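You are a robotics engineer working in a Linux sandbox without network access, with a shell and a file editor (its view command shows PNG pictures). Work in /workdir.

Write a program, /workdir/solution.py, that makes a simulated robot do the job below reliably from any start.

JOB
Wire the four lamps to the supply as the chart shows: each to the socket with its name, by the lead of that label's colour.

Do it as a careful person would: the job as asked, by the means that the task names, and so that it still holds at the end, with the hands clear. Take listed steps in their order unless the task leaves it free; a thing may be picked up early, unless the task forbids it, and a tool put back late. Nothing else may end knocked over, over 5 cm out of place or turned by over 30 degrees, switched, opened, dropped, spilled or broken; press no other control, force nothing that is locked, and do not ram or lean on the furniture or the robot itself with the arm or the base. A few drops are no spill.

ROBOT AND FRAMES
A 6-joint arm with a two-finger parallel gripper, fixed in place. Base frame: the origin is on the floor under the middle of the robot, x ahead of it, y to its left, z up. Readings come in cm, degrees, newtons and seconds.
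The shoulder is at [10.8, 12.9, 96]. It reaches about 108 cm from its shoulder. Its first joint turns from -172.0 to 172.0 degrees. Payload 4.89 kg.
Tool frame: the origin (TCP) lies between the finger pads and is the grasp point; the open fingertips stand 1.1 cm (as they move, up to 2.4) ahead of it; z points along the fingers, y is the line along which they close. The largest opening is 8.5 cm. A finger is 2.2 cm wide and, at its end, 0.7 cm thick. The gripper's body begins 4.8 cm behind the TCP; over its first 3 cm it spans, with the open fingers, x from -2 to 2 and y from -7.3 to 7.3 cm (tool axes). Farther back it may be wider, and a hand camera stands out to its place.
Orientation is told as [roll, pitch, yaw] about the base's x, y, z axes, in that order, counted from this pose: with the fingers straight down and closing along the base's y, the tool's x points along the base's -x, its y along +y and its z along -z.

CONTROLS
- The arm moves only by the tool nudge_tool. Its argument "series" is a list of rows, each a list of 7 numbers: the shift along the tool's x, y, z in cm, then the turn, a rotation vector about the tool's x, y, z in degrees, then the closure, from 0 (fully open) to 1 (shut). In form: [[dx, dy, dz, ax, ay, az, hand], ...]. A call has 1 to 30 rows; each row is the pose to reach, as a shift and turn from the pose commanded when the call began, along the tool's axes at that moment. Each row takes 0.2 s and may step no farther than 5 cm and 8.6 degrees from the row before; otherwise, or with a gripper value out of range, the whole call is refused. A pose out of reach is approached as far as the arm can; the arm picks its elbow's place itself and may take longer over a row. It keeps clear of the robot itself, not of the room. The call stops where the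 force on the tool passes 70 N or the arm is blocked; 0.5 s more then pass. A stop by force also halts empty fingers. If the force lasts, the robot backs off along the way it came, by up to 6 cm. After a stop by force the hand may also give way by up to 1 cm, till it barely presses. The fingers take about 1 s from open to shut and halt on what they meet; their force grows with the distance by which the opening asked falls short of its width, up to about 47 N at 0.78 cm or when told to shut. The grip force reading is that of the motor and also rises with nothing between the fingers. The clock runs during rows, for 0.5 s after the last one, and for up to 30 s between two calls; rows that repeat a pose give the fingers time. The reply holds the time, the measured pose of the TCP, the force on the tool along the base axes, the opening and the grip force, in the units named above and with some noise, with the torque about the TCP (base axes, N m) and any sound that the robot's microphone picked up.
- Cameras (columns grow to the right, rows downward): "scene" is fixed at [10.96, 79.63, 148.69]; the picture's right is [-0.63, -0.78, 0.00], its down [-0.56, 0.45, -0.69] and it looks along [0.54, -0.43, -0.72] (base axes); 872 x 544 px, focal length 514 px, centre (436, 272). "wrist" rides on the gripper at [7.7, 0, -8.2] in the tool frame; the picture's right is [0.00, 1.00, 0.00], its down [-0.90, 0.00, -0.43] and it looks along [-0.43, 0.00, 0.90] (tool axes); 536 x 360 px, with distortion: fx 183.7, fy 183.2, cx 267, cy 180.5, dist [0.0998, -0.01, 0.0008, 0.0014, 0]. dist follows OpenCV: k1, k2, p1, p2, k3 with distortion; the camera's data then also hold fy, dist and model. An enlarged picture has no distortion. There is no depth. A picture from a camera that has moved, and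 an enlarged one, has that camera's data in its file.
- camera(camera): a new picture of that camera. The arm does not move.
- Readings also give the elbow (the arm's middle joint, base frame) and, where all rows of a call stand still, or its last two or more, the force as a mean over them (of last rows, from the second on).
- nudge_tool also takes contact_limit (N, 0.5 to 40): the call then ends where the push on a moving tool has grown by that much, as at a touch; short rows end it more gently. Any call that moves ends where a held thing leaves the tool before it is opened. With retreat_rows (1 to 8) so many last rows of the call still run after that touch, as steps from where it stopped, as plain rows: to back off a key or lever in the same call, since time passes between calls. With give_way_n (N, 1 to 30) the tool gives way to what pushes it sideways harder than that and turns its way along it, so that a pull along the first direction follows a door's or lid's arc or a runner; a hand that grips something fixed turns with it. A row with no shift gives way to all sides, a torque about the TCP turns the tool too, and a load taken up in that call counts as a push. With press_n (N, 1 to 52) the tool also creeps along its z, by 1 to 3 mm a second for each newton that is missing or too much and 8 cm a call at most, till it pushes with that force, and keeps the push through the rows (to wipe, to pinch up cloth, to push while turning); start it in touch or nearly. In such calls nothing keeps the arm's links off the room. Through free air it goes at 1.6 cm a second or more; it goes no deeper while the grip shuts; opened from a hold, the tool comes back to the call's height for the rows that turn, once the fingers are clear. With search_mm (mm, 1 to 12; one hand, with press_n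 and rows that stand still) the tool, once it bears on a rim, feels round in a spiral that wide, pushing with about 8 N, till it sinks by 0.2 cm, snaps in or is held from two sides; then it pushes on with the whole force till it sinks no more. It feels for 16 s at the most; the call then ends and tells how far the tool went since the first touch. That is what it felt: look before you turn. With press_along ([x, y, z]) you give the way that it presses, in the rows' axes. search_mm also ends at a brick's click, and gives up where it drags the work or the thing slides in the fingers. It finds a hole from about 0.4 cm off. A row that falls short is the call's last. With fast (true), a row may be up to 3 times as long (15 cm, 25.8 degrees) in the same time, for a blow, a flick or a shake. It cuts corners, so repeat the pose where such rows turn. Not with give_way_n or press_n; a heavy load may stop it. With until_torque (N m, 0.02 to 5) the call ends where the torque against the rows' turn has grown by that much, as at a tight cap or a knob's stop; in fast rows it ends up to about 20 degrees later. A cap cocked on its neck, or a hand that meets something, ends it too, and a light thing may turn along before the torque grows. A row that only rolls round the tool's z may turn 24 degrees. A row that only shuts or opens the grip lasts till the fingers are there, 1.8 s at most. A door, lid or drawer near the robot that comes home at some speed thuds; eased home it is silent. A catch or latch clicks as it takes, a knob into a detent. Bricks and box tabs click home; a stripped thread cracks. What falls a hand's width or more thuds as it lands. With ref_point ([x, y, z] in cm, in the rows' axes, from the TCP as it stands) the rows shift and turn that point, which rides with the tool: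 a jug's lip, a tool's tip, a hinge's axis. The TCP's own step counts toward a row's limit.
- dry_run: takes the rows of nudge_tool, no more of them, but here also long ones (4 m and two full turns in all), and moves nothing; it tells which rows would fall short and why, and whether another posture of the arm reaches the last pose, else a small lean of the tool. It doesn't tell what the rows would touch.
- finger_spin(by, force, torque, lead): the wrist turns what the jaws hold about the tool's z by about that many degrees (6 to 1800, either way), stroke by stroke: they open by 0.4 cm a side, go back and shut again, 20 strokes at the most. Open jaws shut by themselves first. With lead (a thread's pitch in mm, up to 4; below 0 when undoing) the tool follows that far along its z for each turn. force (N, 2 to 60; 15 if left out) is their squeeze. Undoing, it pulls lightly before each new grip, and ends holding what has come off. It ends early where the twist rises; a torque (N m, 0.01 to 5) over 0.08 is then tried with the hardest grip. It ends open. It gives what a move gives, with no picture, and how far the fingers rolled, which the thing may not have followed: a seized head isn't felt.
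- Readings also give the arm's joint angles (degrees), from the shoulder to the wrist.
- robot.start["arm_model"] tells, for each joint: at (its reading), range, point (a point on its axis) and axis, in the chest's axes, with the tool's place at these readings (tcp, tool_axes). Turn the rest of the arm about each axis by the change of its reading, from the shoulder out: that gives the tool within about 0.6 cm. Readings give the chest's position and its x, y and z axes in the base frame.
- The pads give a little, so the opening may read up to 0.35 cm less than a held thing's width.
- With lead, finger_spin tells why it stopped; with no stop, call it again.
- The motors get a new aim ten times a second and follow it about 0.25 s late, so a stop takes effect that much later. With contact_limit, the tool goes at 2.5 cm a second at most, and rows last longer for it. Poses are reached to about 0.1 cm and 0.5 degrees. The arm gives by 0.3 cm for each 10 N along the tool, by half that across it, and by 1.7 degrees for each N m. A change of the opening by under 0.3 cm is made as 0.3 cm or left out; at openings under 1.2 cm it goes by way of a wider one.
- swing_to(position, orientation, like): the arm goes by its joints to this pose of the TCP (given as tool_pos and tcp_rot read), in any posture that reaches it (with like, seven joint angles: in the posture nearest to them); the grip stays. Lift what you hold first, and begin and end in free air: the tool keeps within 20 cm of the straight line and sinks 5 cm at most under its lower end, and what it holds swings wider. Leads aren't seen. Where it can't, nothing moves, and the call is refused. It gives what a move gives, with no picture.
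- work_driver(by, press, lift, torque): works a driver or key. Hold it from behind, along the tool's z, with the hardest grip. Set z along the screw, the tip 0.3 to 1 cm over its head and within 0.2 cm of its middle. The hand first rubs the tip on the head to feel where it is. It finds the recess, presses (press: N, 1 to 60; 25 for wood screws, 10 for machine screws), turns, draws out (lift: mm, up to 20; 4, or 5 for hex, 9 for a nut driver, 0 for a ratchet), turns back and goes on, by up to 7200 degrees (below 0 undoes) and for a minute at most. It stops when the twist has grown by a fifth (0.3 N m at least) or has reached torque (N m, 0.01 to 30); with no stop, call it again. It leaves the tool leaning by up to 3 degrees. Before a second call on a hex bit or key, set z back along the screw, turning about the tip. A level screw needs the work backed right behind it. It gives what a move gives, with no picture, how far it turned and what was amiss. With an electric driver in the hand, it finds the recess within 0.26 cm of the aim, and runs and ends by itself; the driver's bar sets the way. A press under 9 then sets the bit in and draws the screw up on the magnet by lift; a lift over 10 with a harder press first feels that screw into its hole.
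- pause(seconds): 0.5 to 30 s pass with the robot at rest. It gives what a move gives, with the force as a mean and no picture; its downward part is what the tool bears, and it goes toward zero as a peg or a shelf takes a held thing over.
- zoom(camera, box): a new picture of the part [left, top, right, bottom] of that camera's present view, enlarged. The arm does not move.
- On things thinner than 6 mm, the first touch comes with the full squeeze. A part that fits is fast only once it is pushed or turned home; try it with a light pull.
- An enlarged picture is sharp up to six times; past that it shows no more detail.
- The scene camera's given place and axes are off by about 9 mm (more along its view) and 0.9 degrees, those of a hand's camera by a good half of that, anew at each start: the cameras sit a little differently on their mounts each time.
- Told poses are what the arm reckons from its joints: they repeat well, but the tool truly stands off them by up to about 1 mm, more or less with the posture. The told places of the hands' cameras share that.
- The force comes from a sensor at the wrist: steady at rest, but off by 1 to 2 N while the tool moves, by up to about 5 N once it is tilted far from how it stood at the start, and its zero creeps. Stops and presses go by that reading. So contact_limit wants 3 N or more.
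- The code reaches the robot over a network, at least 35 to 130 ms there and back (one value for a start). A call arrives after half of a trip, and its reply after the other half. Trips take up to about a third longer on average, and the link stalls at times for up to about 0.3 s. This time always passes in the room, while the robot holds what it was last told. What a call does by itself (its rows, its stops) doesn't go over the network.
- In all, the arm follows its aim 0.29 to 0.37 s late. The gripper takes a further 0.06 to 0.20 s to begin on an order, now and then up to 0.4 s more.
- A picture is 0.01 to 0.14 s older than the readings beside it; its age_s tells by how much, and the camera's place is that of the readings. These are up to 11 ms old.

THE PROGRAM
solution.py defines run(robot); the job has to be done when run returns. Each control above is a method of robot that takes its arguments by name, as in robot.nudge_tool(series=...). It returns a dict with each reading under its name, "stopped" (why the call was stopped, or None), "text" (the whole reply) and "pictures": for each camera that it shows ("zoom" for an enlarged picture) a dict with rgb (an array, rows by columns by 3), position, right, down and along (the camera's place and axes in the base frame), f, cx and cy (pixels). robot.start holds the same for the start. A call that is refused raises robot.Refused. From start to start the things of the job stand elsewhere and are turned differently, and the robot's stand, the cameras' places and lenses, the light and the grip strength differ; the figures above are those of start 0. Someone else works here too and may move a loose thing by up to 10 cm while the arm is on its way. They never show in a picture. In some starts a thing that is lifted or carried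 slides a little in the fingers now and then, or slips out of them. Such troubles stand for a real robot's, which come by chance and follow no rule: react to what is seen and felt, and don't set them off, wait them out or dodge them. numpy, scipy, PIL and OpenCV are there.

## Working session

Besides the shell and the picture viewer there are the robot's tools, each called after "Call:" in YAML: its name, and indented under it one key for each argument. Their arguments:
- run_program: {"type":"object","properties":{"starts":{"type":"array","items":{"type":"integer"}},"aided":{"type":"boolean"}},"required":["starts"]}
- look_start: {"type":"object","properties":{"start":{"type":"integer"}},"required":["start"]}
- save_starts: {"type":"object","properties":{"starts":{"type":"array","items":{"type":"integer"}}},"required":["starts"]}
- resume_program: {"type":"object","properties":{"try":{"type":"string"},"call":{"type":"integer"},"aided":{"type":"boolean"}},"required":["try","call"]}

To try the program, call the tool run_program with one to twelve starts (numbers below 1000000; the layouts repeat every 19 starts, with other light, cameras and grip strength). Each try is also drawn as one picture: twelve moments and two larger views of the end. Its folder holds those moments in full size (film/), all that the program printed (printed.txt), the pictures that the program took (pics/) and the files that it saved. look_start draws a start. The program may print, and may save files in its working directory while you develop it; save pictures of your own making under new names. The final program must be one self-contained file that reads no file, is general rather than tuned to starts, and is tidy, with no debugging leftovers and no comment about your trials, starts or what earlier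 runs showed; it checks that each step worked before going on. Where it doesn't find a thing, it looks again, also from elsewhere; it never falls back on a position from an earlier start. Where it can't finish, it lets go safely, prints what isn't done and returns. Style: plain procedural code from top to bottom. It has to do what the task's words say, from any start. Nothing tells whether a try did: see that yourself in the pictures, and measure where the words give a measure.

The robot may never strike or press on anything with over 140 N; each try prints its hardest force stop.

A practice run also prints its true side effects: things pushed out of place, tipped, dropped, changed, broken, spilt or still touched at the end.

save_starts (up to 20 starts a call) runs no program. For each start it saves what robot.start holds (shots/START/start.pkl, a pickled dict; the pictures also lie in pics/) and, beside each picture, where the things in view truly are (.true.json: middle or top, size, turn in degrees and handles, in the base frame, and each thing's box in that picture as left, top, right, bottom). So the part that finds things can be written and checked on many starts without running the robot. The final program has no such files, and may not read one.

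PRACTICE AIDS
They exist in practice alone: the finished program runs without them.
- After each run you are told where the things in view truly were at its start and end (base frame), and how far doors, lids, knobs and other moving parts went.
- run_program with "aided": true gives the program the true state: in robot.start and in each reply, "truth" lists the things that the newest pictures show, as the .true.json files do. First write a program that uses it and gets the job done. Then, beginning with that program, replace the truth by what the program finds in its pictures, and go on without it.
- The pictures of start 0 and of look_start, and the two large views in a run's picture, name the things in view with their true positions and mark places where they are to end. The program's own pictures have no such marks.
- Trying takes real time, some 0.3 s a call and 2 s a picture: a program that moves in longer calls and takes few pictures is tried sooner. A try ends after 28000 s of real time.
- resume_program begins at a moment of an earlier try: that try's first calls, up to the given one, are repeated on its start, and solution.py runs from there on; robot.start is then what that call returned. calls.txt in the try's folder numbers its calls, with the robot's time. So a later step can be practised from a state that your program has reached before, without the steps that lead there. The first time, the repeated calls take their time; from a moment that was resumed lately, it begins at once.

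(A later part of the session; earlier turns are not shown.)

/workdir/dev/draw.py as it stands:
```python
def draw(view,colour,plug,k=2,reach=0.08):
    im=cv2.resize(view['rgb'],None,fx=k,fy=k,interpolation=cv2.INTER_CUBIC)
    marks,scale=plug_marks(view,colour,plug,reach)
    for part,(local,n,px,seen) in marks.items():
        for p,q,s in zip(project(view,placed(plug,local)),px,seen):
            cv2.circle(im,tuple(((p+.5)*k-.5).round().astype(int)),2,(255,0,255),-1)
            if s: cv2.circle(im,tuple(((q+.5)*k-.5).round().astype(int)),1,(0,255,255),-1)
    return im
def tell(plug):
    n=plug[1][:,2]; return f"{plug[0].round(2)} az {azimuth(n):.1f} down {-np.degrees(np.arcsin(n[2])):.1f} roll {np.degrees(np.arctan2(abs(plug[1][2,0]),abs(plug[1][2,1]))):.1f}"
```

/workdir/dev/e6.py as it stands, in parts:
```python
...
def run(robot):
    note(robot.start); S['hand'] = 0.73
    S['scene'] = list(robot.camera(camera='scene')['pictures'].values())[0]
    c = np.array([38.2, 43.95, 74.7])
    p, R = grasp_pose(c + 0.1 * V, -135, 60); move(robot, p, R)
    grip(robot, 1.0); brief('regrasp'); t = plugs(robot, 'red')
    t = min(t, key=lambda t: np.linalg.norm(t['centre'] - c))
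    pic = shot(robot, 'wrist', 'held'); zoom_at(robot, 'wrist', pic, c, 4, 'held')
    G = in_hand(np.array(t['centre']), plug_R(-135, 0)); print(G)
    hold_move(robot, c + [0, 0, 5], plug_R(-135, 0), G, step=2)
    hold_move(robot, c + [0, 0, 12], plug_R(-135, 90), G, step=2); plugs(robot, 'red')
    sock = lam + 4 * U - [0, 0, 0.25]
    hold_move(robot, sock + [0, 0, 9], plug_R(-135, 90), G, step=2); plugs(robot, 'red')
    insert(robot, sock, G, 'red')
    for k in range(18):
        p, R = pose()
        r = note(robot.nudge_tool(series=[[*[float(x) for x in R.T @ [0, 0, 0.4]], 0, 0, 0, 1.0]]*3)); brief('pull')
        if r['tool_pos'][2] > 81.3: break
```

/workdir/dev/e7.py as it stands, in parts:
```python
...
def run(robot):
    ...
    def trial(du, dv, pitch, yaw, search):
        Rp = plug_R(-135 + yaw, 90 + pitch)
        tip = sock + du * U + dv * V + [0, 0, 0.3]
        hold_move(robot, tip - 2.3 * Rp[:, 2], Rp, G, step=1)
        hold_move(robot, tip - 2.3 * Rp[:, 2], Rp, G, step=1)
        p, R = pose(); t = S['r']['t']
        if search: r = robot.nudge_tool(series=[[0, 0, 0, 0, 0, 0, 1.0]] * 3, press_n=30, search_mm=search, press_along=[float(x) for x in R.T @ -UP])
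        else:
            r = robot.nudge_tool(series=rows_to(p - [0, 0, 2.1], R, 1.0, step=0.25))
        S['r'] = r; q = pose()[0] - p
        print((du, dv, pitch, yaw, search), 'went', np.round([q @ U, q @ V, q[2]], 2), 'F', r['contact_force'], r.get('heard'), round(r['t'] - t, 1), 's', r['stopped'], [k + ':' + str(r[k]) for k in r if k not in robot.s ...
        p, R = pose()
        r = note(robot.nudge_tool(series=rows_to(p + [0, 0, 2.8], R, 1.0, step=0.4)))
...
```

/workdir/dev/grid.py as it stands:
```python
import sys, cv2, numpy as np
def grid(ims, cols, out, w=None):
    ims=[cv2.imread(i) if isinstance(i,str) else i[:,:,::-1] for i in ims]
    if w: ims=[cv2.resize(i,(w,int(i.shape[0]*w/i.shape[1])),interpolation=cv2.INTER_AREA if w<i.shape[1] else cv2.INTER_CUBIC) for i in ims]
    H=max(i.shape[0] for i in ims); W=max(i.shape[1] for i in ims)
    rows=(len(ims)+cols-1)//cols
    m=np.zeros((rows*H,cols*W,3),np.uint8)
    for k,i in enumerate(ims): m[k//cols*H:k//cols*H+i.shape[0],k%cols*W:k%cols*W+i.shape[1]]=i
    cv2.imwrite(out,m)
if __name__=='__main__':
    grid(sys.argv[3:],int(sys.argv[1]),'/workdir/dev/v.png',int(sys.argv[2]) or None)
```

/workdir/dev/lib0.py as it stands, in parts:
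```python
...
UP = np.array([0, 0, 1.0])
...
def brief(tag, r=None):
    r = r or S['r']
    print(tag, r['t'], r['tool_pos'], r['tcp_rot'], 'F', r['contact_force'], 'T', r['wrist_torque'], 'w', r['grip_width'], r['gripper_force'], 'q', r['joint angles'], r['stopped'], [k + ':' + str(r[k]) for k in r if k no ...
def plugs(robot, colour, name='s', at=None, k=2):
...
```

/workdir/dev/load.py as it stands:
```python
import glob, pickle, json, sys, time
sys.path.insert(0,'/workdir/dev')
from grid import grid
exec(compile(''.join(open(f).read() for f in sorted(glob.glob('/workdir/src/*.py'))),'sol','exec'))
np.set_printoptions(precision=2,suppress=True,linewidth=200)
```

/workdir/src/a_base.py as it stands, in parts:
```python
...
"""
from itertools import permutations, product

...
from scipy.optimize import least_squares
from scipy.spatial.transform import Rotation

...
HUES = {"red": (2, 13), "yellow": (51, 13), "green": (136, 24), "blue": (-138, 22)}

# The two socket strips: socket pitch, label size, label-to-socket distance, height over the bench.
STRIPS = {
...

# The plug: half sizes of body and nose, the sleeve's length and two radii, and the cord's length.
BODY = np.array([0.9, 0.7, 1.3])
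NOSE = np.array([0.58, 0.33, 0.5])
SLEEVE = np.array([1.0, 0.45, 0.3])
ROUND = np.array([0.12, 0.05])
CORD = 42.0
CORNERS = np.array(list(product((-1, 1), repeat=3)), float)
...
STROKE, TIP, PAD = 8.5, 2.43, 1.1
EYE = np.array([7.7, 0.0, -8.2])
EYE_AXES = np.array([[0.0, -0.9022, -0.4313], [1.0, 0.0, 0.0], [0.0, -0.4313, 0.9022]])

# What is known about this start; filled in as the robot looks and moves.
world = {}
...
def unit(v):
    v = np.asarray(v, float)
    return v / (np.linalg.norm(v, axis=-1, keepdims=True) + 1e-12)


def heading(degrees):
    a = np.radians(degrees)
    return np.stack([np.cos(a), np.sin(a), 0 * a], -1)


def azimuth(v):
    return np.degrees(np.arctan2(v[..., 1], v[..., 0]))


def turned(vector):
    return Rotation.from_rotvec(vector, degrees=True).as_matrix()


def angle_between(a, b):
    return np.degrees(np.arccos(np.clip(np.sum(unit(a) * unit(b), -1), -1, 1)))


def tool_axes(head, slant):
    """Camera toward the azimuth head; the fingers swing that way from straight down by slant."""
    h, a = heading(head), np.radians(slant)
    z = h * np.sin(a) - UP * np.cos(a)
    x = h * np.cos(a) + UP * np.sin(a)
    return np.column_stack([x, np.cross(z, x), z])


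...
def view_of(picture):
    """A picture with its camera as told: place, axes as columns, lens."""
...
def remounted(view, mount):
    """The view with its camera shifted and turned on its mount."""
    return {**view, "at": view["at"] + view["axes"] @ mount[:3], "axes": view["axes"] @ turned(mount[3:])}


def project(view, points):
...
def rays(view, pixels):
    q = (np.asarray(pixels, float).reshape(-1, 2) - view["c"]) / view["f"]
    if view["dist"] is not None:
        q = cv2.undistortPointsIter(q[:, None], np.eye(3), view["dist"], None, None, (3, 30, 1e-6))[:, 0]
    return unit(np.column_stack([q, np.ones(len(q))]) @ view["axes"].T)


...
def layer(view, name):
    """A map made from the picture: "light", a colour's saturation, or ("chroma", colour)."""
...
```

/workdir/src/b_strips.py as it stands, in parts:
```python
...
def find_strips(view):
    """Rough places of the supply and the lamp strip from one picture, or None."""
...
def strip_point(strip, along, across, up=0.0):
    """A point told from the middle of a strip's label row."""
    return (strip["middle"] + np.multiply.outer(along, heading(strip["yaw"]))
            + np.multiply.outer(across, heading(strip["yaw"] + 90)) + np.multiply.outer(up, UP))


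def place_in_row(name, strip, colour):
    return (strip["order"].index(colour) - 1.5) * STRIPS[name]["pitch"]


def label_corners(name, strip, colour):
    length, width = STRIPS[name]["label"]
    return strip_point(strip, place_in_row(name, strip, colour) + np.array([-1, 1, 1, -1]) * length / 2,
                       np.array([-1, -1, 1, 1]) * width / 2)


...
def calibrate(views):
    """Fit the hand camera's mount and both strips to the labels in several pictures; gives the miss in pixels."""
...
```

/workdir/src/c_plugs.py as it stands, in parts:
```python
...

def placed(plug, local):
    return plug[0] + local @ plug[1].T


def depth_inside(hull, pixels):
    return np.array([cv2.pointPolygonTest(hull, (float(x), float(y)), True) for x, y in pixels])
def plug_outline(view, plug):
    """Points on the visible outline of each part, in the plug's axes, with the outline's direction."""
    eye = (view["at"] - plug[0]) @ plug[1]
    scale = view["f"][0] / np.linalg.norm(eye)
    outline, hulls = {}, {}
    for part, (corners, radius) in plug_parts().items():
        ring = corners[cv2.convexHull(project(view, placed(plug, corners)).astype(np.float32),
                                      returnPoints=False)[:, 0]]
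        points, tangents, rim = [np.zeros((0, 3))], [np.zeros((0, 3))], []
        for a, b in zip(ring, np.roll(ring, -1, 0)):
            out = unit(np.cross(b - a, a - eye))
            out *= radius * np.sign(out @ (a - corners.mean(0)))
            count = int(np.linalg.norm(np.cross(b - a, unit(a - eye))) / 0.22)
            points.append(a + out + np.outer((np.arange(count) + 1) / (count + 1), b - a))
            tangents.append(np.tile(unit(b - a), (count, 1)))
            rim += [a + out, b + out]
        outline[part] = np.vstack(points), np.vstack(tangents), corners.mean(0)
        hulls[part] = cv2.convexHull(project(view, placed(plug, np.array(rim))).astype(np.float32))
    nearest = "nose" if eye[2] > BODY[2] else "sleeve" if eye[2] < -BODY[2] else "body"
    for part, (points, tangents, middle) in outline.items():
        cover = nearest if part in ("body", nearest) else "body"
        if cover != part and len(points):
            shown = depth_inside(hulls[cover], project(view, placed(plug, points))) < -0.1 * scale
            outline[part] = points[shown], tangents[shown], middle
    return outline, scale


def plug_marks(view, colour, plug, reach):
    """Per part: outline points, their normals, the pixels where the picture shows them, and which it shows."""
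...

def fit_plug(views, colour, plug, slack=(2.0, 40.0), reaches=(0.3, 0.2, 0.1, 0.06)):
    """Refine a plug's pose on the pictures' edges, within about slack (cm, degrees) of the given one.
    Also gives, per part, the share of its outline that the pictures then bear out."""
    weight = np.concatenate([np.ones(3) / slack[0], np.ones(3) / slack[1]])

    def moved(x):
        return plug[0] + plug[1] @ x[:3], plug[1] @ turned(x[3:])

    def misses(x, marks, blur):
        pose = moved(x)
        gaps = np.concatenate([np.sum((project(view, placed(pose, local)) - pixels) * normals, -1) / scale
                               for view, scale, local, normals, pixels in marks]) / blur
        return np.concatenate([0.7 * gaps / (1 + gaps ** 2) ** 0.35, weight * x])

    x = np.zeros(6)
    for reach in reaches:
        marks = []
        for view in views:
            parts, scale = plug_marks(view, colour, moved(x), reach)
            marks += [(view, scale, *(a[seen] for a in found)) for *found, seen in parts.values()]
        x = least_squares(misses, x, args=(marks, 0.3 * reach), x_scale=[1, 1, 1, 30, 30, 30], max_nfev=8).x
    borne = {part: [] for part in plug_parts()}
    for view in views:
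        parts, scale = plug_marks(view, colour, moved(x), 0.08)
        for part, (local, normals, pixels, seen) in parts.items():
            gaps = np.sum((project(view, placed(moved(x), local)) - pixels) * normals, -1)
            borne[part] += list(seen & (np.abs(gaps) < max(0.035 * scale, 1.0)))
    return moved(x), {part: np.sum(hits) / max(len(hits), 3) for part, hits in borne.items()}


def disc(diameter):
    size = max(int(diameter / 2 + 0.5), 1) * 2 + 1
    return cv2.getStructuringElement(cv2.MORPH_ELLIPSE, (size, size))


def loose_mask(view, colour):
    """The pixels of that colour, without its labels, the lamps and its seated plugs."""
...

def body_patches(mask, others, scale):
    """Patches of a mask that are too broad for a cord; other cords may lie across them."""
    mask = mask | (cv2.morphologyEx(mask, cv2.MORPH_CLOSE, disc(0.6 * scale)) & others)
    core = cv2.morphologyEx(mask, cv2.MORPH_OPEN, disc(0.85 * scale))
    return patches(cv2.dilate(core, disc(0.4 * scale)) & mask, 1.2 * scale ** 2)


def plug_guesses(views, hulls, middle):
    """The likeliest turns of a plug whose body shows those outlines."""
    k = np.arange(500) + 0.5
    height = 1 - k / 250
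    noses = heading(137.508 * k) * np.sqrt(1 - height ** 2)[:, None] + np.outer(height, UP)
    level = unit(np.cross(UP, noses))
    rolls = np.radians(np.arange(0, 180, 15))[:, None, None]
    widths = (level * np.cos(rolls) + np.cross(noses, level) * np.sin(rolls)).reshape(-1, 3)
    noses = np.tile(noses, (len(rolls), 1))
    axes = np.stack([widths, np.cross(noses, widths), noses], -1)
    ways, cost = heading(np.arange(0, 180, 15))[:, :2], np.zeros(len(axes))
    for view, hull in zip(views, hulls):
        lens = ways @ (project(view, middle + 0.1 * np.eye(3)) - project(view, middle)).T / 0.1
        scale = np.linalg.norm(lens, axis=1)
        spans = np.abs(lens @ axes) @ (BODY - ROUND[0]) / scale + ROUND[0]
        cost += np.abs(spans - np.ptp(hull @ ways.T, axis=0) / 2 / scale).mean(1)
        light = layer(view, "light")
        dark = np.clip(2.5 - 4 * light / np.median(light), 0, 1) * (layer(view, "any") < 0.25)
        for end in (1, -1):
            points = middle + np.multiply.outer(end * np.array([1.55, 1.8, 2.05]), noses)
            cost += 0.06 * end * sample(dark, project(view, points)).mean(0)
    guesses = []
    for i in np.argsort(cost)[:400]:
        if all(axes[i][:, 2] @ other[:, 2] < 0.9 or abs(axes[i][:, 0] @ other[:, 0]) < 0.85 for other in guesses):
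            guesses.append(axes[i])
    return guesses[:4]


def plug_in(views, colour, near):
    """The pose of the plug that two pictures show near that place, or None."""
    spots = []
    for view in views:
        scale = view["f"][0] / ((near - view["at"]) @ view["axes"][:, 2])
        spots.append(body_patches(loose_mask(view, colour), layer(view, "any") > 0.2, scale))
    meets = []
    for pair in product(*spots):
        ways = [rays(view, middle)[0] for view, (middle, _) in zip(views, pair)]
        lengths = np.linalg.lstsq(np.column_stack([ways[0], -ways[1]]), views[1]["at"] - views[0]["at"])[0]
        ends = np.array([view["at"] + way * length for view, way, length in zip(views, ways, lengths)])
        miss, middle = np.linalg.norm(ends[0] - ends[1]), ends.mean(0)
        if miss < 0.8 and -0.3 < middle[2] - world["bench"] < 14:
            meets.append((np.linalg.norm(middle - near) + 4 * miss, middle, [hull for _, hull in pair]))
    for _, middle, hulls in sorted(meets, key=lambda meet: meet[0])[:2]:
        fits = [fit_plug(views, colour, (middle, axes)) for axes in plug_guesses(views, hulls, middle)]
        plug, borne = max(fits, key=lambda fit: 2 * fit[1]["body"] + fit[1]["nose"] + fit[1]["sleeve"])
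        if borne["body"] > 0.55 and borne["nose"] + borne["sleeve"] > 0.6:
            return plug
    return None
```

View /workdir/dev/v.png

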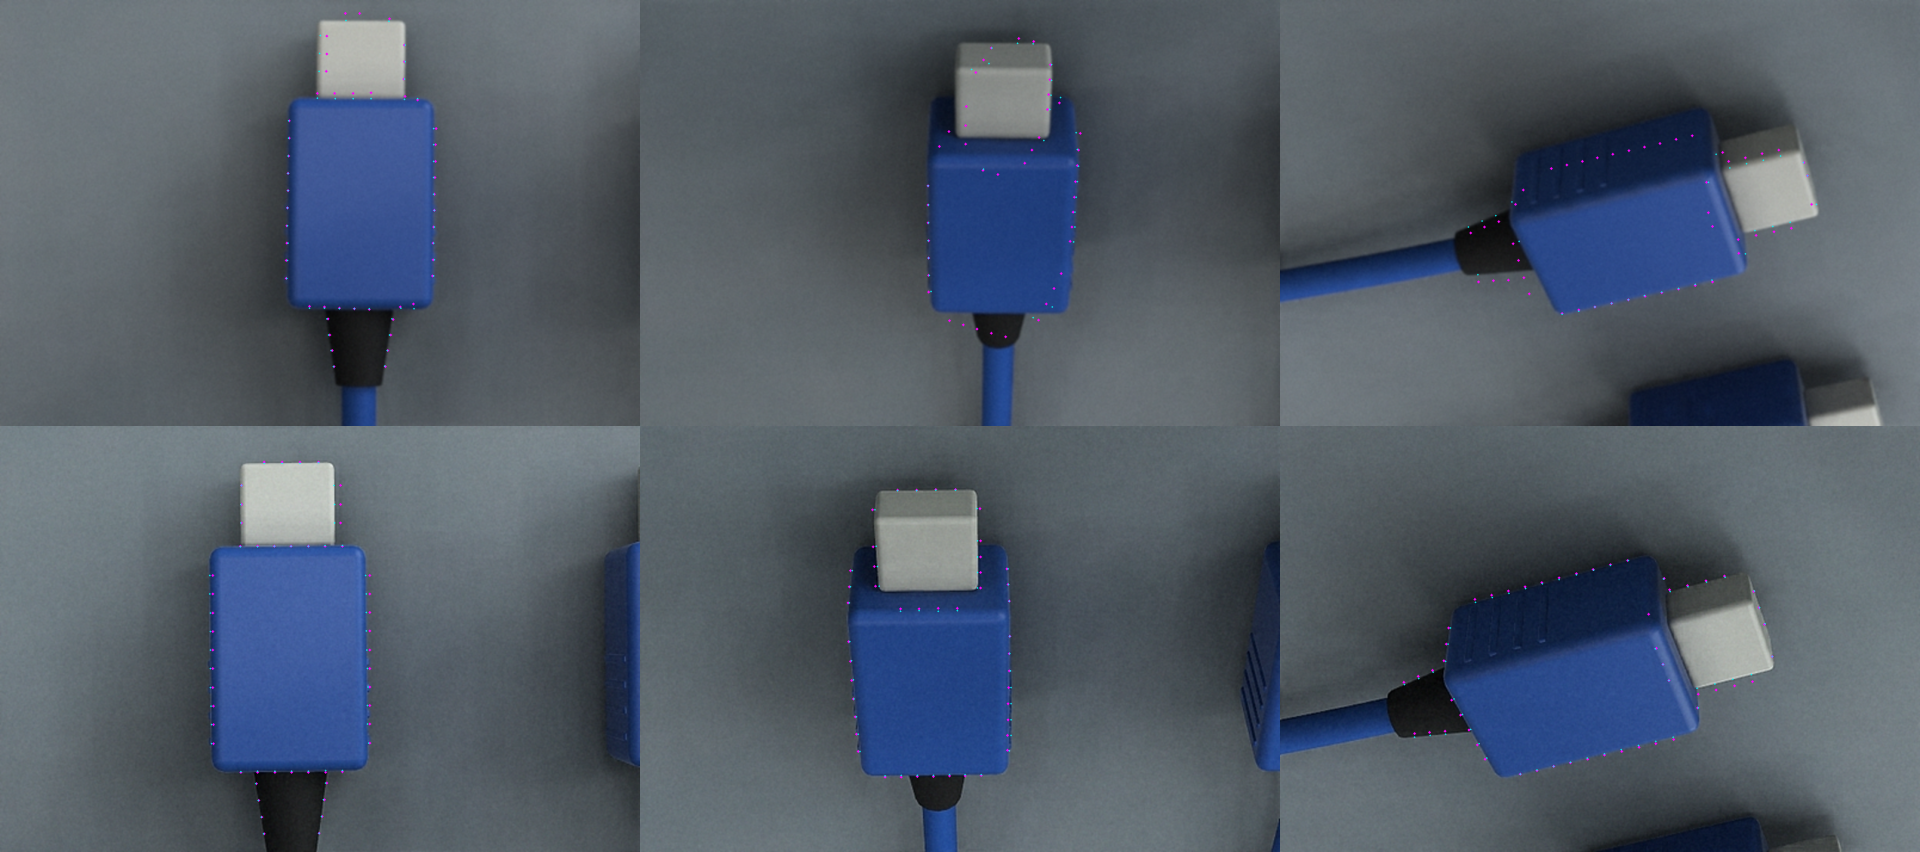

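```bash
cd /workdir && python3 - <<'EOF'
s=open('src/c_plugs.py').read()
s=s.replace('''        outline[part] = np.vstack(points), np.vstack(tangents), corners.mean(0)
''','''        points, tangents = np.vstack(points), np.vstack(tangents)
        bare = (points[:, 2] > BODY[2] + 0.1) | (part != "nose")
        outline[part] = points[bare], tangents[bare], corners.mean(0)
''')
open('src/c_plugs.py','w').write(s)
EOF
cat > dev/t.py <<'EOF'
exec(open('/workdir/dev/load.py').read()); exec(open('dev/draw.py').read())
np.set_printoptions(precision=3,suppress=True,linewidth=200)
NOSE[:2]=.55,.3
for r in ('011_start0','011_start19'):
    world.update(pickle.load(open(f'dev/world_{r}.pkl','rb'))); world['seated']=set(); world['bench']=world['strips']['supply']['middle'][2]-4.2; world['board']=turned(UP*-45)
    views=[remounted(view_of(pickle.load(open(f,'rb'))['pictures']['zoom']),world['mount']) for f in sorted(glob.glob(f'runs/{r}/k*_plug.pkl'))]
    plug=plug_in(views[:2],'blue',np.array([34.8,56.1,74.7]))
    n=unit(plug[1][:,2]*[1,1,0]); w=np.cross(UP,n); plug=(plug[0],np.column_stack([w,np.cross(n,w),n]))
    for it in range(3):
        rows=[]
        for k,v in enumerate(views):
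            marks,scale=plug_marks(v,'blue',plug,0.12 if it==0 else .06)
            for part,(local,n,px,seen) in marks.items():
                gap=np.sum((px-project(v,placed(plug,local)))*n,-1)/scale
                ray=unit(placed(plug,local)-v['at']); n3=n@v['axes'][:,:2].T; n3=unit(n3-ray*np.sum(n3*ray,-1)[:,None])@plug[1]
                A=np.zeros((len(local),14+10+2)); a=abs(n3)
                if part=='body': A[:,0:2]=a[:,:2]; A[:,2]=a[:,2]; A[:,3]=1-a.sum(1)
                if part=='nose': A[:,4:6]=a[:,:2]; A[:,6]=n3[:,2]*(local[:,2]>2.2); A[:,7]=1-a[:,:2].sum(1)-a[:,2]*(local[:,2]>2.2)
                if part=='sleeve': rad=np.hypot(n3[:,0],n3[:,1]); f=-local[:,2]-1.3; A[:,8]=rad*(1-f); A[:,9]=rad*f
                A[:,14+2*k:16+2*k]=n; A[:,24]=0; A[:,25]=np.cross(local,n3)[:,1]
                rows.append(np.column_stack([A,gap])[seen])
        a=np.vstack(rows)
        s=least_squares(lambda x:np.r_[a[:,:-1]@x-a[:,-1],1e-3*x],np.zeros(26),loss='cauchy',f_scale=.01)
        for k,v in enumerate(views): v['c']=v['c']+s.x[14+2*k:16+2*k]*v['f'][0]/17
        plug=(plug[0],plug[1]@turned([0,np.degrees(s.x[25]),0]))
    print('body',BODY+s.x[:3],ROUND[0]+s.x[3],'nose',NOSE*[1,1,2]+s.x[4:7],ROUND[1]+s.x[7],'sleeve',SLEEVE[1:]+s.x[8:10],np.median(abs(s.fun)))
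EOF
python3 dev/t.py
```

```text
body [0.906 0.714 1.303] 0.17567441325056332 nose [0.552 0.303 1.012] 0.05882955224090198 sleeve [0.452 0.302] 0.0018601370740788476
body [0.902 0.699 1.298] 0.16144249279159933 nose [0.551 0.301 1.003] 0.06951082679112344 sleeve [0.455 0.305] 0.0013693614763937581
```

```bash
cd /workdir && python3 - <<'EOF'
s=open('src/a_base.py').read()
s=s.replace("NOSE = np.array([0.58, 0.33, 0.5])","NOSE = np.array([0.55, 0.3, 0.5])").replace("ROUND = np.array([0.12, 0.05])","ROUND = np.array([0.16, 0.06])")
old=s[s.index('# The two socket strips'):s.index('# The plug: half sizes')]
new='''# The two socket strips: socket pitch, label size, label-to-socket distance, height over the bench,
# and their solid parts, told from the middle of the label row (half length, front, back, height).
STRIPS = {
    "supply": {"pitch": 6.0, "label": (5.2, 1.5), "reach": 3.2, "height": 4.2,
               "parts": [(12.35, -1.25, 5.75, 4.2), (14.5, 1.0, 3.5, 0.5)]},
    "lamp": {"pitch": 8.0, "label": (6.0, 1.5), "reach": 2.8, "height": 3.4,
             "parts": [(15.75, -1.3, 4.45, 3.4), (16.5, -2.25, 14.25, 0.45), (15.3, 5.4, 12.1, 5.3)]},
}
LAMP_BEHIND = 5.95

'''
s=s.replace(old,new)
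s=s.replace('''# What is known about''','''# The arm: TCP to wrist, the wrist's two offsets, and the usable span from shoulder to wrist.
HAND_LENGTH, WRIST_DROP, WRIST_SIDE, SPAN = 24.2, 10.0, 13.4, (32.0, 80.3)

# What is known about''')
s=s.replace('''def tool_axes(head, slant):''','''def compose(outer, inner):
    return outer[0] + outer[1] @ inner[0], outer[1] @ inner[1]


def inverse(pose):
    return -pose[1].T @ pose[0], pose[1].T


def shifted(pose, shift):
    return pose[0] + shift, pose[1]


def placed(pose, local):
    return pose[0] + local @ pose[1].T


def turn_between(a, b):
    return np.degrees(np.arccos(np.clip((np.sum(a * b, (-2, -1)) - 1) / 2, -1, 1)))


def tool_axes(head, slant):''')
open('src/a_base.py','w').write(s)

s=open('src/c_plugs.py').read()
s=s.replace('''def placed(plug, local):
    return plug[0] + local @ plug[1].T


''','')
old=s[s.index('def fit_plug('):s.index('    def misses(x, marks, blur):')]
new='''def fit_plug(views, colour, plug, slack=(2, 2, 2, 40, 40, 40), frame=np.eye(3), reaches=(0.3, 0.2, 0.1, 0.06)):
    """Refine a plug's pose on the pictures' edges; slack is how far it may well lie off along and
    about the frame's axes. Also gives, per part, the share of its outline that the pictures bear out."""
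    weight = 1 / np.array(slack, float)

    def moved(x):
        return plug[0] + frame @ x[:3], turned(frame @ x[3:]) @ plug[1]

'''
s=s.replace(old,new)
old=s[s.index('def plug_in('):]
new='''def likeness(borne):
    return (2 * borne["body"] + borne["nose"] + borne["sleeve"]) / 4


def plug_in(views, colour, near):
    """The pose of the plug that two or more of the pictures show near that place, or None."""
    spots, scales = [], [view["f"][0] / ((near - view["at"]) @ view["axes"][:, 2]) for view in views]
    for view, scale in zip(views, scales):
        spots.append(body_patches(loose_mask(view, colour), layer(view, "any") > 0.2, scale, 0.85))
    meets = []
    for i, j in combinations(range(len(views)), 2):
        for (first, _), (second, _) in product(spots[i], spots[j]):
            ways, eyes = np.vstack([rays(views[i], first), rays(views[j], second)]), [views[i]["at"], views[j]["at"]]
            ends = eyes + ways * np.linalg.lstsq(ways.T * [1, -1], eyes[1] - eyes[0])[0][:, None]
            miss, middle = np.linalg.norm(ends[0] - ends[1]), ends.mean(0)
            seen = [(view, hull) for view, scale, found in zip(views, scales, spots) for pixel, hull in found
                    if np.linalg.norm(pixel - project(view, middle)) < 0.5 * scale]
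            if len(seen) > 1 and -0.3 < middle[2] - world["bench"] < 14:
                meets.append((np.linalg.norm(middle - near) + 4 * miss - 2 * len(seen), middle, seen))
    for _, middle, seen in sorted(meets, key=lambda meet: meet[0])[:3]:
        shown, hulls = zip(*seen)
        fits = [fit_plug(shown, colour, (middle, axes)) for axes in plug_guesses(shown, hulls, middle)]
        plug, borne = max(fits, key=lambda fit: likeness(fit[1]))
        if likeness(borne) > 0.55:
            return plug
    return None
'''
s=s.replace(old,new).replace("def body_patches(mask, others, scale):","def body_patches(mask, others, scale, breadth):").replace("disc(0.85 * scale))","disc(breadth * scale))").replace("return guesses[:4]","return guesses[:3]")
open('src/c_plugs.py','w').write(s)
s=open('src/a_base.py').read().replace("from itertools import permutations, product","from itertools import combinations, permutations, product")
open('src/a_base.py','w').write(s)
EOF
cat > src/d_arm.py <<'EOF'


# ---------------------------------------------------------------- where the arm can go

def posture(at, axes):
    """For tool poses: the line from the shoulder to the wrist, and the last joint's angle."""
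    x, z = axes[..., 0], axes[..., 2]
    wrist = at - HAND_LENGTH * z - world["shoulder"]
    lean = np.arcsin(np.minimum(WRIST_SIDE / np.linalg.norm(wrist[..., :2], axis=-1), 1))
    side = heading(azimuth(wrist) - np.degrees(lean) + 90)
    out = unit(np.cross(z, side))
    roll = np.degrees(np.arctan2(np.sum(np.cross(x, out) * z, -1), -np.sum(out * x, -1)))
    return wrist - WRIST_DROP * out - WRIST_SIDE * side, roll


def reachable(at, axes, spare=0.0):
    arm, roll = posture(at, axes)
    span = np.linalg.norm(arm, axis=-1)
    return (span > SPAN[0]) & (span < SPAN[1] - spare) & (np.abs(roll) < 166) & (axes[..., 2, 2] < -0.3)


def hand_balls(opening):
    """The hand as balls in the tool frame: x, y, z and radius. The first twelve are the fingertips."""
    gap, tip = opening / 2, TIP - 0.03 * max(opening - 2, 0) ** 2
    balls = [[x, side * (gap + y), tip, 0] for side in (-1, 1) for x in (-PAD, 0, PAD) for y in (0, 0.7)]
    for back, out, half in ((0.8, 0.7, PAD), (1.6, 0.9, PAD), (2.4, 1.5, PAD), (3.7, 2.0, 1.4), (5.2, 3.2, 1.9)):
        balls += [[x, side * (gap + y), tip - back, 0.1] for side in (-1, 1) for x in (-half, half) for y in (0, out)]
    balls += [[x, y, z, 1.3] for x in (-1, 1) for y, z in ((-5.4, -5.2), (5.4, -5.2), (-4.5, -7.5), (4.5, -7.5))]
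    balls += [[0, 0, -6.5, 2.4], [0, 0, -10.5, 4.3], [0, 0, -14, 4.3], [0, 0, -18, 4.6], [0, 0, -HAND_LENGTH, 7.5]]
    balls += [[-4.6, y, z, 1.4] for y in (-1.3, 1.3) for z in (-10.3, -12.3)]
    balls += [[*EYE, 2.0], [5.2, 0, -10, 1.8]]
    return np.array(balls)


def solids():
    """What stands on the bench, as boxes: a strip, and the box's middle and half size in its axes."""
    boxes = []
    for name, strip in world["strips"].items():
        for half, front, back, height in STRIPS[name]["parts"]:
            boxes.append((strip, [0, (front + back) / 2, height / 2 - STRIPS[name]["height"]],
                          [half, (back - front) / 2, height / 2]))
    for name, colour in world["seated"]:
        strip = world["strips"][name]
        u, v = place_in_row(name, strip, colour), STRIPS[name]["reach"]
        boxes += [(strip, [u, v, BODY[2]], BODY), (strip, [u, v, 3.4], [0.4, 0.4, 0.9])]
    return boxes


def room_at(points):
    """How far points are from the strips, the seated plugs and the place of the chart behind the lamps."""
    local = {id(strip): (points - strip["middle"]) @ turned(UP * strip["yaw"]) for strip in world["strips"].values()}
    u, v, height = np.moveaxis(local[id(world["strips"]["lamp"])] + UP * STRIPS["lamp"]["height"], -1, 0)
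    room = np.maximum.reduce([np.abs(u) - 33, (14 + 0.25 * height - v) * 0.97, height - 28])
    for strip, middle, half in solids():
        out = np.abs(local[id(strip)] - middle) - half
        room = np.minimum(room, np.linalg.norm(np.maximum(out, 0), axis=-1) + np.minimum(out.max(-1), 0))
    return room


def clearances(at, axes, opening, load=()):
    """For tool poses: the hand's least distance from what stands on the bench, and from the bench."""
    balls = np.vstack([hand_balls(opening), *load])
    points = at[..., None, :] + balls[:, :3] @ np.swapaxes(axes, -1, -2)
    return (room_at(points) - balls[:, 3]).min(-1), (points[..., 2] - balls[:, 3]).min(-1) - world["bench"]


def straight(start, end, count=40):
    """Poses along a straight line, within reach, the last joint turning the way that its range allows."""
    k = np.linspace(0, 1, count)[:, None]
    swing = unit(np.cross(start[1][:, 2], end[1][:, 2])) * angle_between(start[1][:, 2], end[1][:, 2])
    at, axes = start[0] + k * (end[0] - start[0]), turned(k * swing) @ start[1]
    roll = posture(*start)[1] * (1 - k[:, 0]) + posture(*end)[1] * k[:, 0]
    if turn_between(start[1], end[1]) < 10:
        return at, turned(k * Rotation.from_matrix(end[1] @ start[1].T).as_rotvec(degrees=True)) @ start[1]
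    axes = axes @ turned(np.outer(roll - posture(at, axes)[1], UP))
    arm = posture(at, axes)[0]
    over = np.maximum(np.linalg.norm(arm, axis=1) - SPAN[1] - 0.3, 0)
    return at - 1.1 * unit(arm * [1, 1, 0]) * over[:, None], axes


def raised(pose, z):
    """That pose at least that high, drawn toward the robot if it would be out of reach."""
    at = np.r_[pose[0][:2], max(z, pose[0][2])]
    for _ in range(4):
        arm = posture(at, pose[1])[0]
        at = at - unit(arm * [1, 1, 0]) * max(np.linalg.norm(arm) - SPAN[1] - 0.2, 0)
    return at, pose[1]


# ---------------------------------------------------------------- moving and looking

def tool():
    """The tool's pose, in the frame of the hand camera's told places."""
    reply = world["reply"]
    axes = Rotation.from_euler("xyz", reply["tcp_rot"], degrees=True).as_matrix() @ np.diag([-1.0, 1.0, -1.0])
    return np.array(reply["tool_pos"]) + world["offset"], axes


def send(robot, rows, **options):
    closure = float(np.clip(1 - world["opening"] / STROKE, 0, 1))
    world["reply"] = robot.nudge_tool(series=[[*map(float, row), closure] for row in rows], **options)
    world["heard"] += str(world["reply"].get("heard", ""))
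    return world["reply"]


def force():
    return np.array(world["reply"].get("mean force", world["reply"]["contact_force"]), float)


def set_jaws(robot, opening):
    world["opening"] = opening
    return send(robot, [np.zeros(6)])["grip_width"]


def step(robot, shift, holds=2):
    """Shift the commanded pose by a little, in base axes, and let it settle."""
    return send(robot, [np.r_[shift @ tool()[1], 0, 0, 0]] * (1 + holds))


def follow(robot, poses, pace=4.6, holds=1, **options):
    """Go straight from pose to pose, at most pace cm a row. False if something stopped the hand."""
    legs = [straight(a, b) for a, b in zip([tool()] + poses, poses)]
    at, axes = (np.concatenate(part) for part in zip(*legs))
    effort = np.maximum(np.linalg.norm(np.diff(at, axis=0), axis=1) / pace, turn_between(axes[1:], axes[:-1]) / 8)
    effort = np.r_[0, np.cumsum(effort + 1e-6)]
    marks = np.linspace(0, effort[-1], int(effort[-1]) + 2)[1:]
    at = np.column_stack([np.interp(marks, effort, part) for part in at.T])
    axes = Slerp(effort, Rotation.from_matrix(axes))(marks).as_matrix()
    for first in range(0, len(at), 26):
        here, frame = tool() if first == 0 else (at[first - 1], axes[first - 1])
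        rows = np.column_stack([(at[first:first + 26] - here) @ frame,
                                Rotation.from_matrix(frame.T @ axes[first:first + 26]).as_rotvec(degrees=True)])
        last = first + 26 >= len(at)
        if send(robot, list(rows) + [rows[-1]] * (holds * last), **options)["stopped"]:
            return False
    return True


def travel(robot, goal, height=21.0, pace=4.6, load=(), via=()):
    """Rise, cross at least that high over the bench, clear of all that stands there, and come down."""
    start = tool()
    for z in world["bench"] + np.arange(height, 42, 2.0):
        poses = [raised(pose, z) for pose in (start, *via, goal)]
        at, axes = (np.concatenate(part) for part in zip(*[straight(a, b, 20) for a, b in zip(poses, poses[1:])]))
        if min(room.min() for room in clearances(at, axes, max(world["opening"], 2), load)) > 1.0:
            break
    arrived = follow(robot, poses + [goal], pace)
    return arrived and np.linalg.norm(tool()[0] - goal[0]) < 1 and turn_between(tool()[1], goal[1]) < 4


def enlarged(robot, camera, box):
    return view_of(robot.zoom(camera=camera, box=[float(edge) for edge in box])["pictures"]["zoom"])


def look(robot, points, mounted=True):
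    """A picture by the hand camera, enlarged so that it just holds the points."""
    at, axes = compose(tool(), (EYE, EYE_AXES))
    lens = remounted({**world["lens"], "at": at, "axes": axes}, world["mount"])
    pixels, size = project(lens, points), np.array(lens["rgb"].shape[1::-1])
    extent = size * np.clip(np.max((np.ptp(pixels, axis=0) + 2) / size), 1 / 6, 0.9)
    corner = np.clip((pixels.min(0) + pixels.max(0) - extent) / 2, 0, size - extent)
    view = enlarged(robot, "wrist", [*corner, *(corner + extent)])
    view["tool"] = compose((view["at"], view["axes"]), inverse((EYE, EYE_AXES)))
    world["offset"] = view["tool"][0] - world["reply"]["tool_pos"]
    return remounted(view, world["mount"]) if mounted else view


def camera_at(place, head, slant):
    axes = tool_axes(head, slant)
    return place - axes @ EYE, axes


def viewpoint(target, outward_by, sideways_by, height):
    """A tool pose from which the camera sees the target, offset from it as seen from the robot, or None."""
    out = unit((target - world["shoulder"]) * [1, 1, 0])
    for ahead in outward_by - np.arange(0, 40, 3.0):
        place = target + ahead * out + sideways_by * np.cross(UP, out) + height * UP
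        pose = camera_at(place, azimuth(-out), np.clip(15 + np.degrees(np.arctan2(ahead, height)), -35, 25))
        if reachable(*pose, 0.5) and clearances(*pose, STROKE)[0] > 3:
            return pose
    return None
EOF
cat > src/e_find.py <<'EOF'


# ---------------------------------------------------------------- finding the strips and the plugs

def adopt_strips(strips):
    supply = strips["supply"]
    world.update(strips=strips, board=turned(UP * supply["yaw"]), bench=supply["middle"][2] - STRIPS["supply"]["height"],
                 origin=strip_point(supply, 0.0, STRIPS["supply"]["reach"], -STRIPS["supply"]["height"]))


def on_board(u, v, height=0.0):
    """A point told from the bench under the middle of the supply's sockets."""
    return world["origin"] + np.stack(np.broadcast_arrays(u, v, height), -1) @ world["board"].T


def all_labels():
    return np.vstack([label_corners(name, strip, colour) for name, strip in world["strips"].items() for colour in HUES])


def rough_strips(robot):
    """Guesses at the strips, from parts of the scene picture and then from the hand camera's sweep."""
    size = np.array(robot.start["pictures"]["scene"]["rgb"].shape[1::-1])
    for x, y in [(0.5, 0.5), (0.5, 0.65), (0.5, 0.35), *product((0.3, 0.7), (0.25, 0.5, 0.75))]:
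        yield find_strips(enlarged(robot, "scene", [*size * [x - 0.25, y - 0.25], *size * [x + 0.25, y + 0.25]]))
    height = robot.start["tool_pos"][2] + 8
    for bearing in (30, 0, 60, -30, -60):
        place = np.r_[world["shoulder"][:2], height] + 55 * heading(bearing)
        follow(robot, [raised(tool(), height), (place, tool_axes(bearing + 180, 10))])
        yield find_strips(look(robot, tool()[0] + 15 * CORNERS * [1, 1, 0] - 25 * UP))


def find_board(robot):
    """Find both strips, look at them from several sides, and fit them and the camera's mount."""
    for strips in rough_strips(robot):
        if strips is None:
            continue
        adopt_strips(strips)
        front = strips["supply"]["yaw"] - 90
        above = raised(camera_at(on_board(0, 1, 36), front, 22), robot.start["tool_pos"][2])
        if not reachable(*above) or not follow(robot, [raised(tool(), above[0][2]), above]):
            continue
        strips = find_strips(look(robot, on_board(np.array([-24, 24]), np.array([-9, 16]), 4)))
        if strips is None:
            continue
        adopt_strips(strips)
        views = []
        for turn, slant, distance in ((0, 25, 30), (75, 0, 27), (0, -12, 27), (-75, 0, 27), (0, 38, 25)):
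            ahead = tool_axes(front + turn, slant) @ EYE_AXES[:, 2]
            pose = camera_at(on_board(0, 5, 4) - distance * ahead, front + turn, slant)
            if reachable(*pose) and follow(robot, [pose], holds=3):
                views.append(look(robot, all_labels().mean(0) + 1.2 * (all_labels() - all_labels().mean(0)), False))
        if len(views) > 3 and calibrate(views) < 0.5:
            adopt_strips(world["strips"])
            return True
        world["mount"] = np.zeros(6)
    return False


def survey(robot, colour, attempt):
    """Look over the bench. Gives the places of that colour's loose plugs, and notes where cords lie."""
    u, v = np.meshgrid(np.arange(-60, 60, 0.125), np.arange(-18, 30, 0.125))
    grid = on_board(u, v, BODY[1])
    over = (0, -20, 20)[attempt % 3]
    for back in range(0, 30, 3):
        pose = camera_at(on_board(over, -2 - back, 45), world["strips"]["supply"]["yaw"] - 90, 5 - back)
        if reachable(*pose, 0.5):
            break
    travel(robot, pose)
    wanted, coloured = np.zeros(u.shape, np.uint8), np.zeros(u.shape, np.uint8)
    for left, right in ((-60, over), (over, 60)):
        view = look(robot, on_board(np.array([left - 2, right + 2] * 2), np.array([-16, -16, 22, 22])))
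        pixels, half = project(view, grid).astype(np.float32), (u >= left) & (u < right)
        for chart, mask in ((wanted, loose_mask(view, colour)), (coloured, layer(view, "any") > 0.25)):
            chart[half] = cv2.remap(mask.astype(np.float32), pixels, None, cv2.INTER_LINEAR)[half] > 0.5
    world["lying"] = grid[::4, ::4][(cv2.dilate(coloured & ~wanted, disc(3)) > 0)[::4, ::4]]
    spots = [middle for middle, hull in body_patches(wanted, coloured, 8, 1.15 if attempt < 3 else 0.85)
             if cv2.contourArea(hull.astype(np.float32)) < 16 * 64]
    return [on_board(u[0, 0] + x / 8, v[0, 0] + y / 8, BODY[1]) for x, y in spots]


def study(robot, colour, near):
    """Look at a plug from three sides; gives its pose or None."""
    poses = [viewpoint(near, ahead, aside, 27) for ahead, aside in ((4, -16), (-18, 0), (4, 16))]
    poses = [pose for pose in poses if pose is not None]
    if poses and np.linalg.norm(poses[-1][0] - tool()[0]) < np.linalg.norm(poses[0][0] - tool()[0]):
        poses.reverse()
    views = [look(robot, near + CORNERS * [4.5, 4.5, 2] + UP) for pose in poses if travel(robot, pose, 17)]
    return plug_in(views, colour, near) if len(views) > 1 else None
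EOF
sed -i 's/from scipy.spatial.transform import Rotation/from scipy.spatial.transform import Rotation, Slerp/' src/a_base.py
```

```text
(no output)
```

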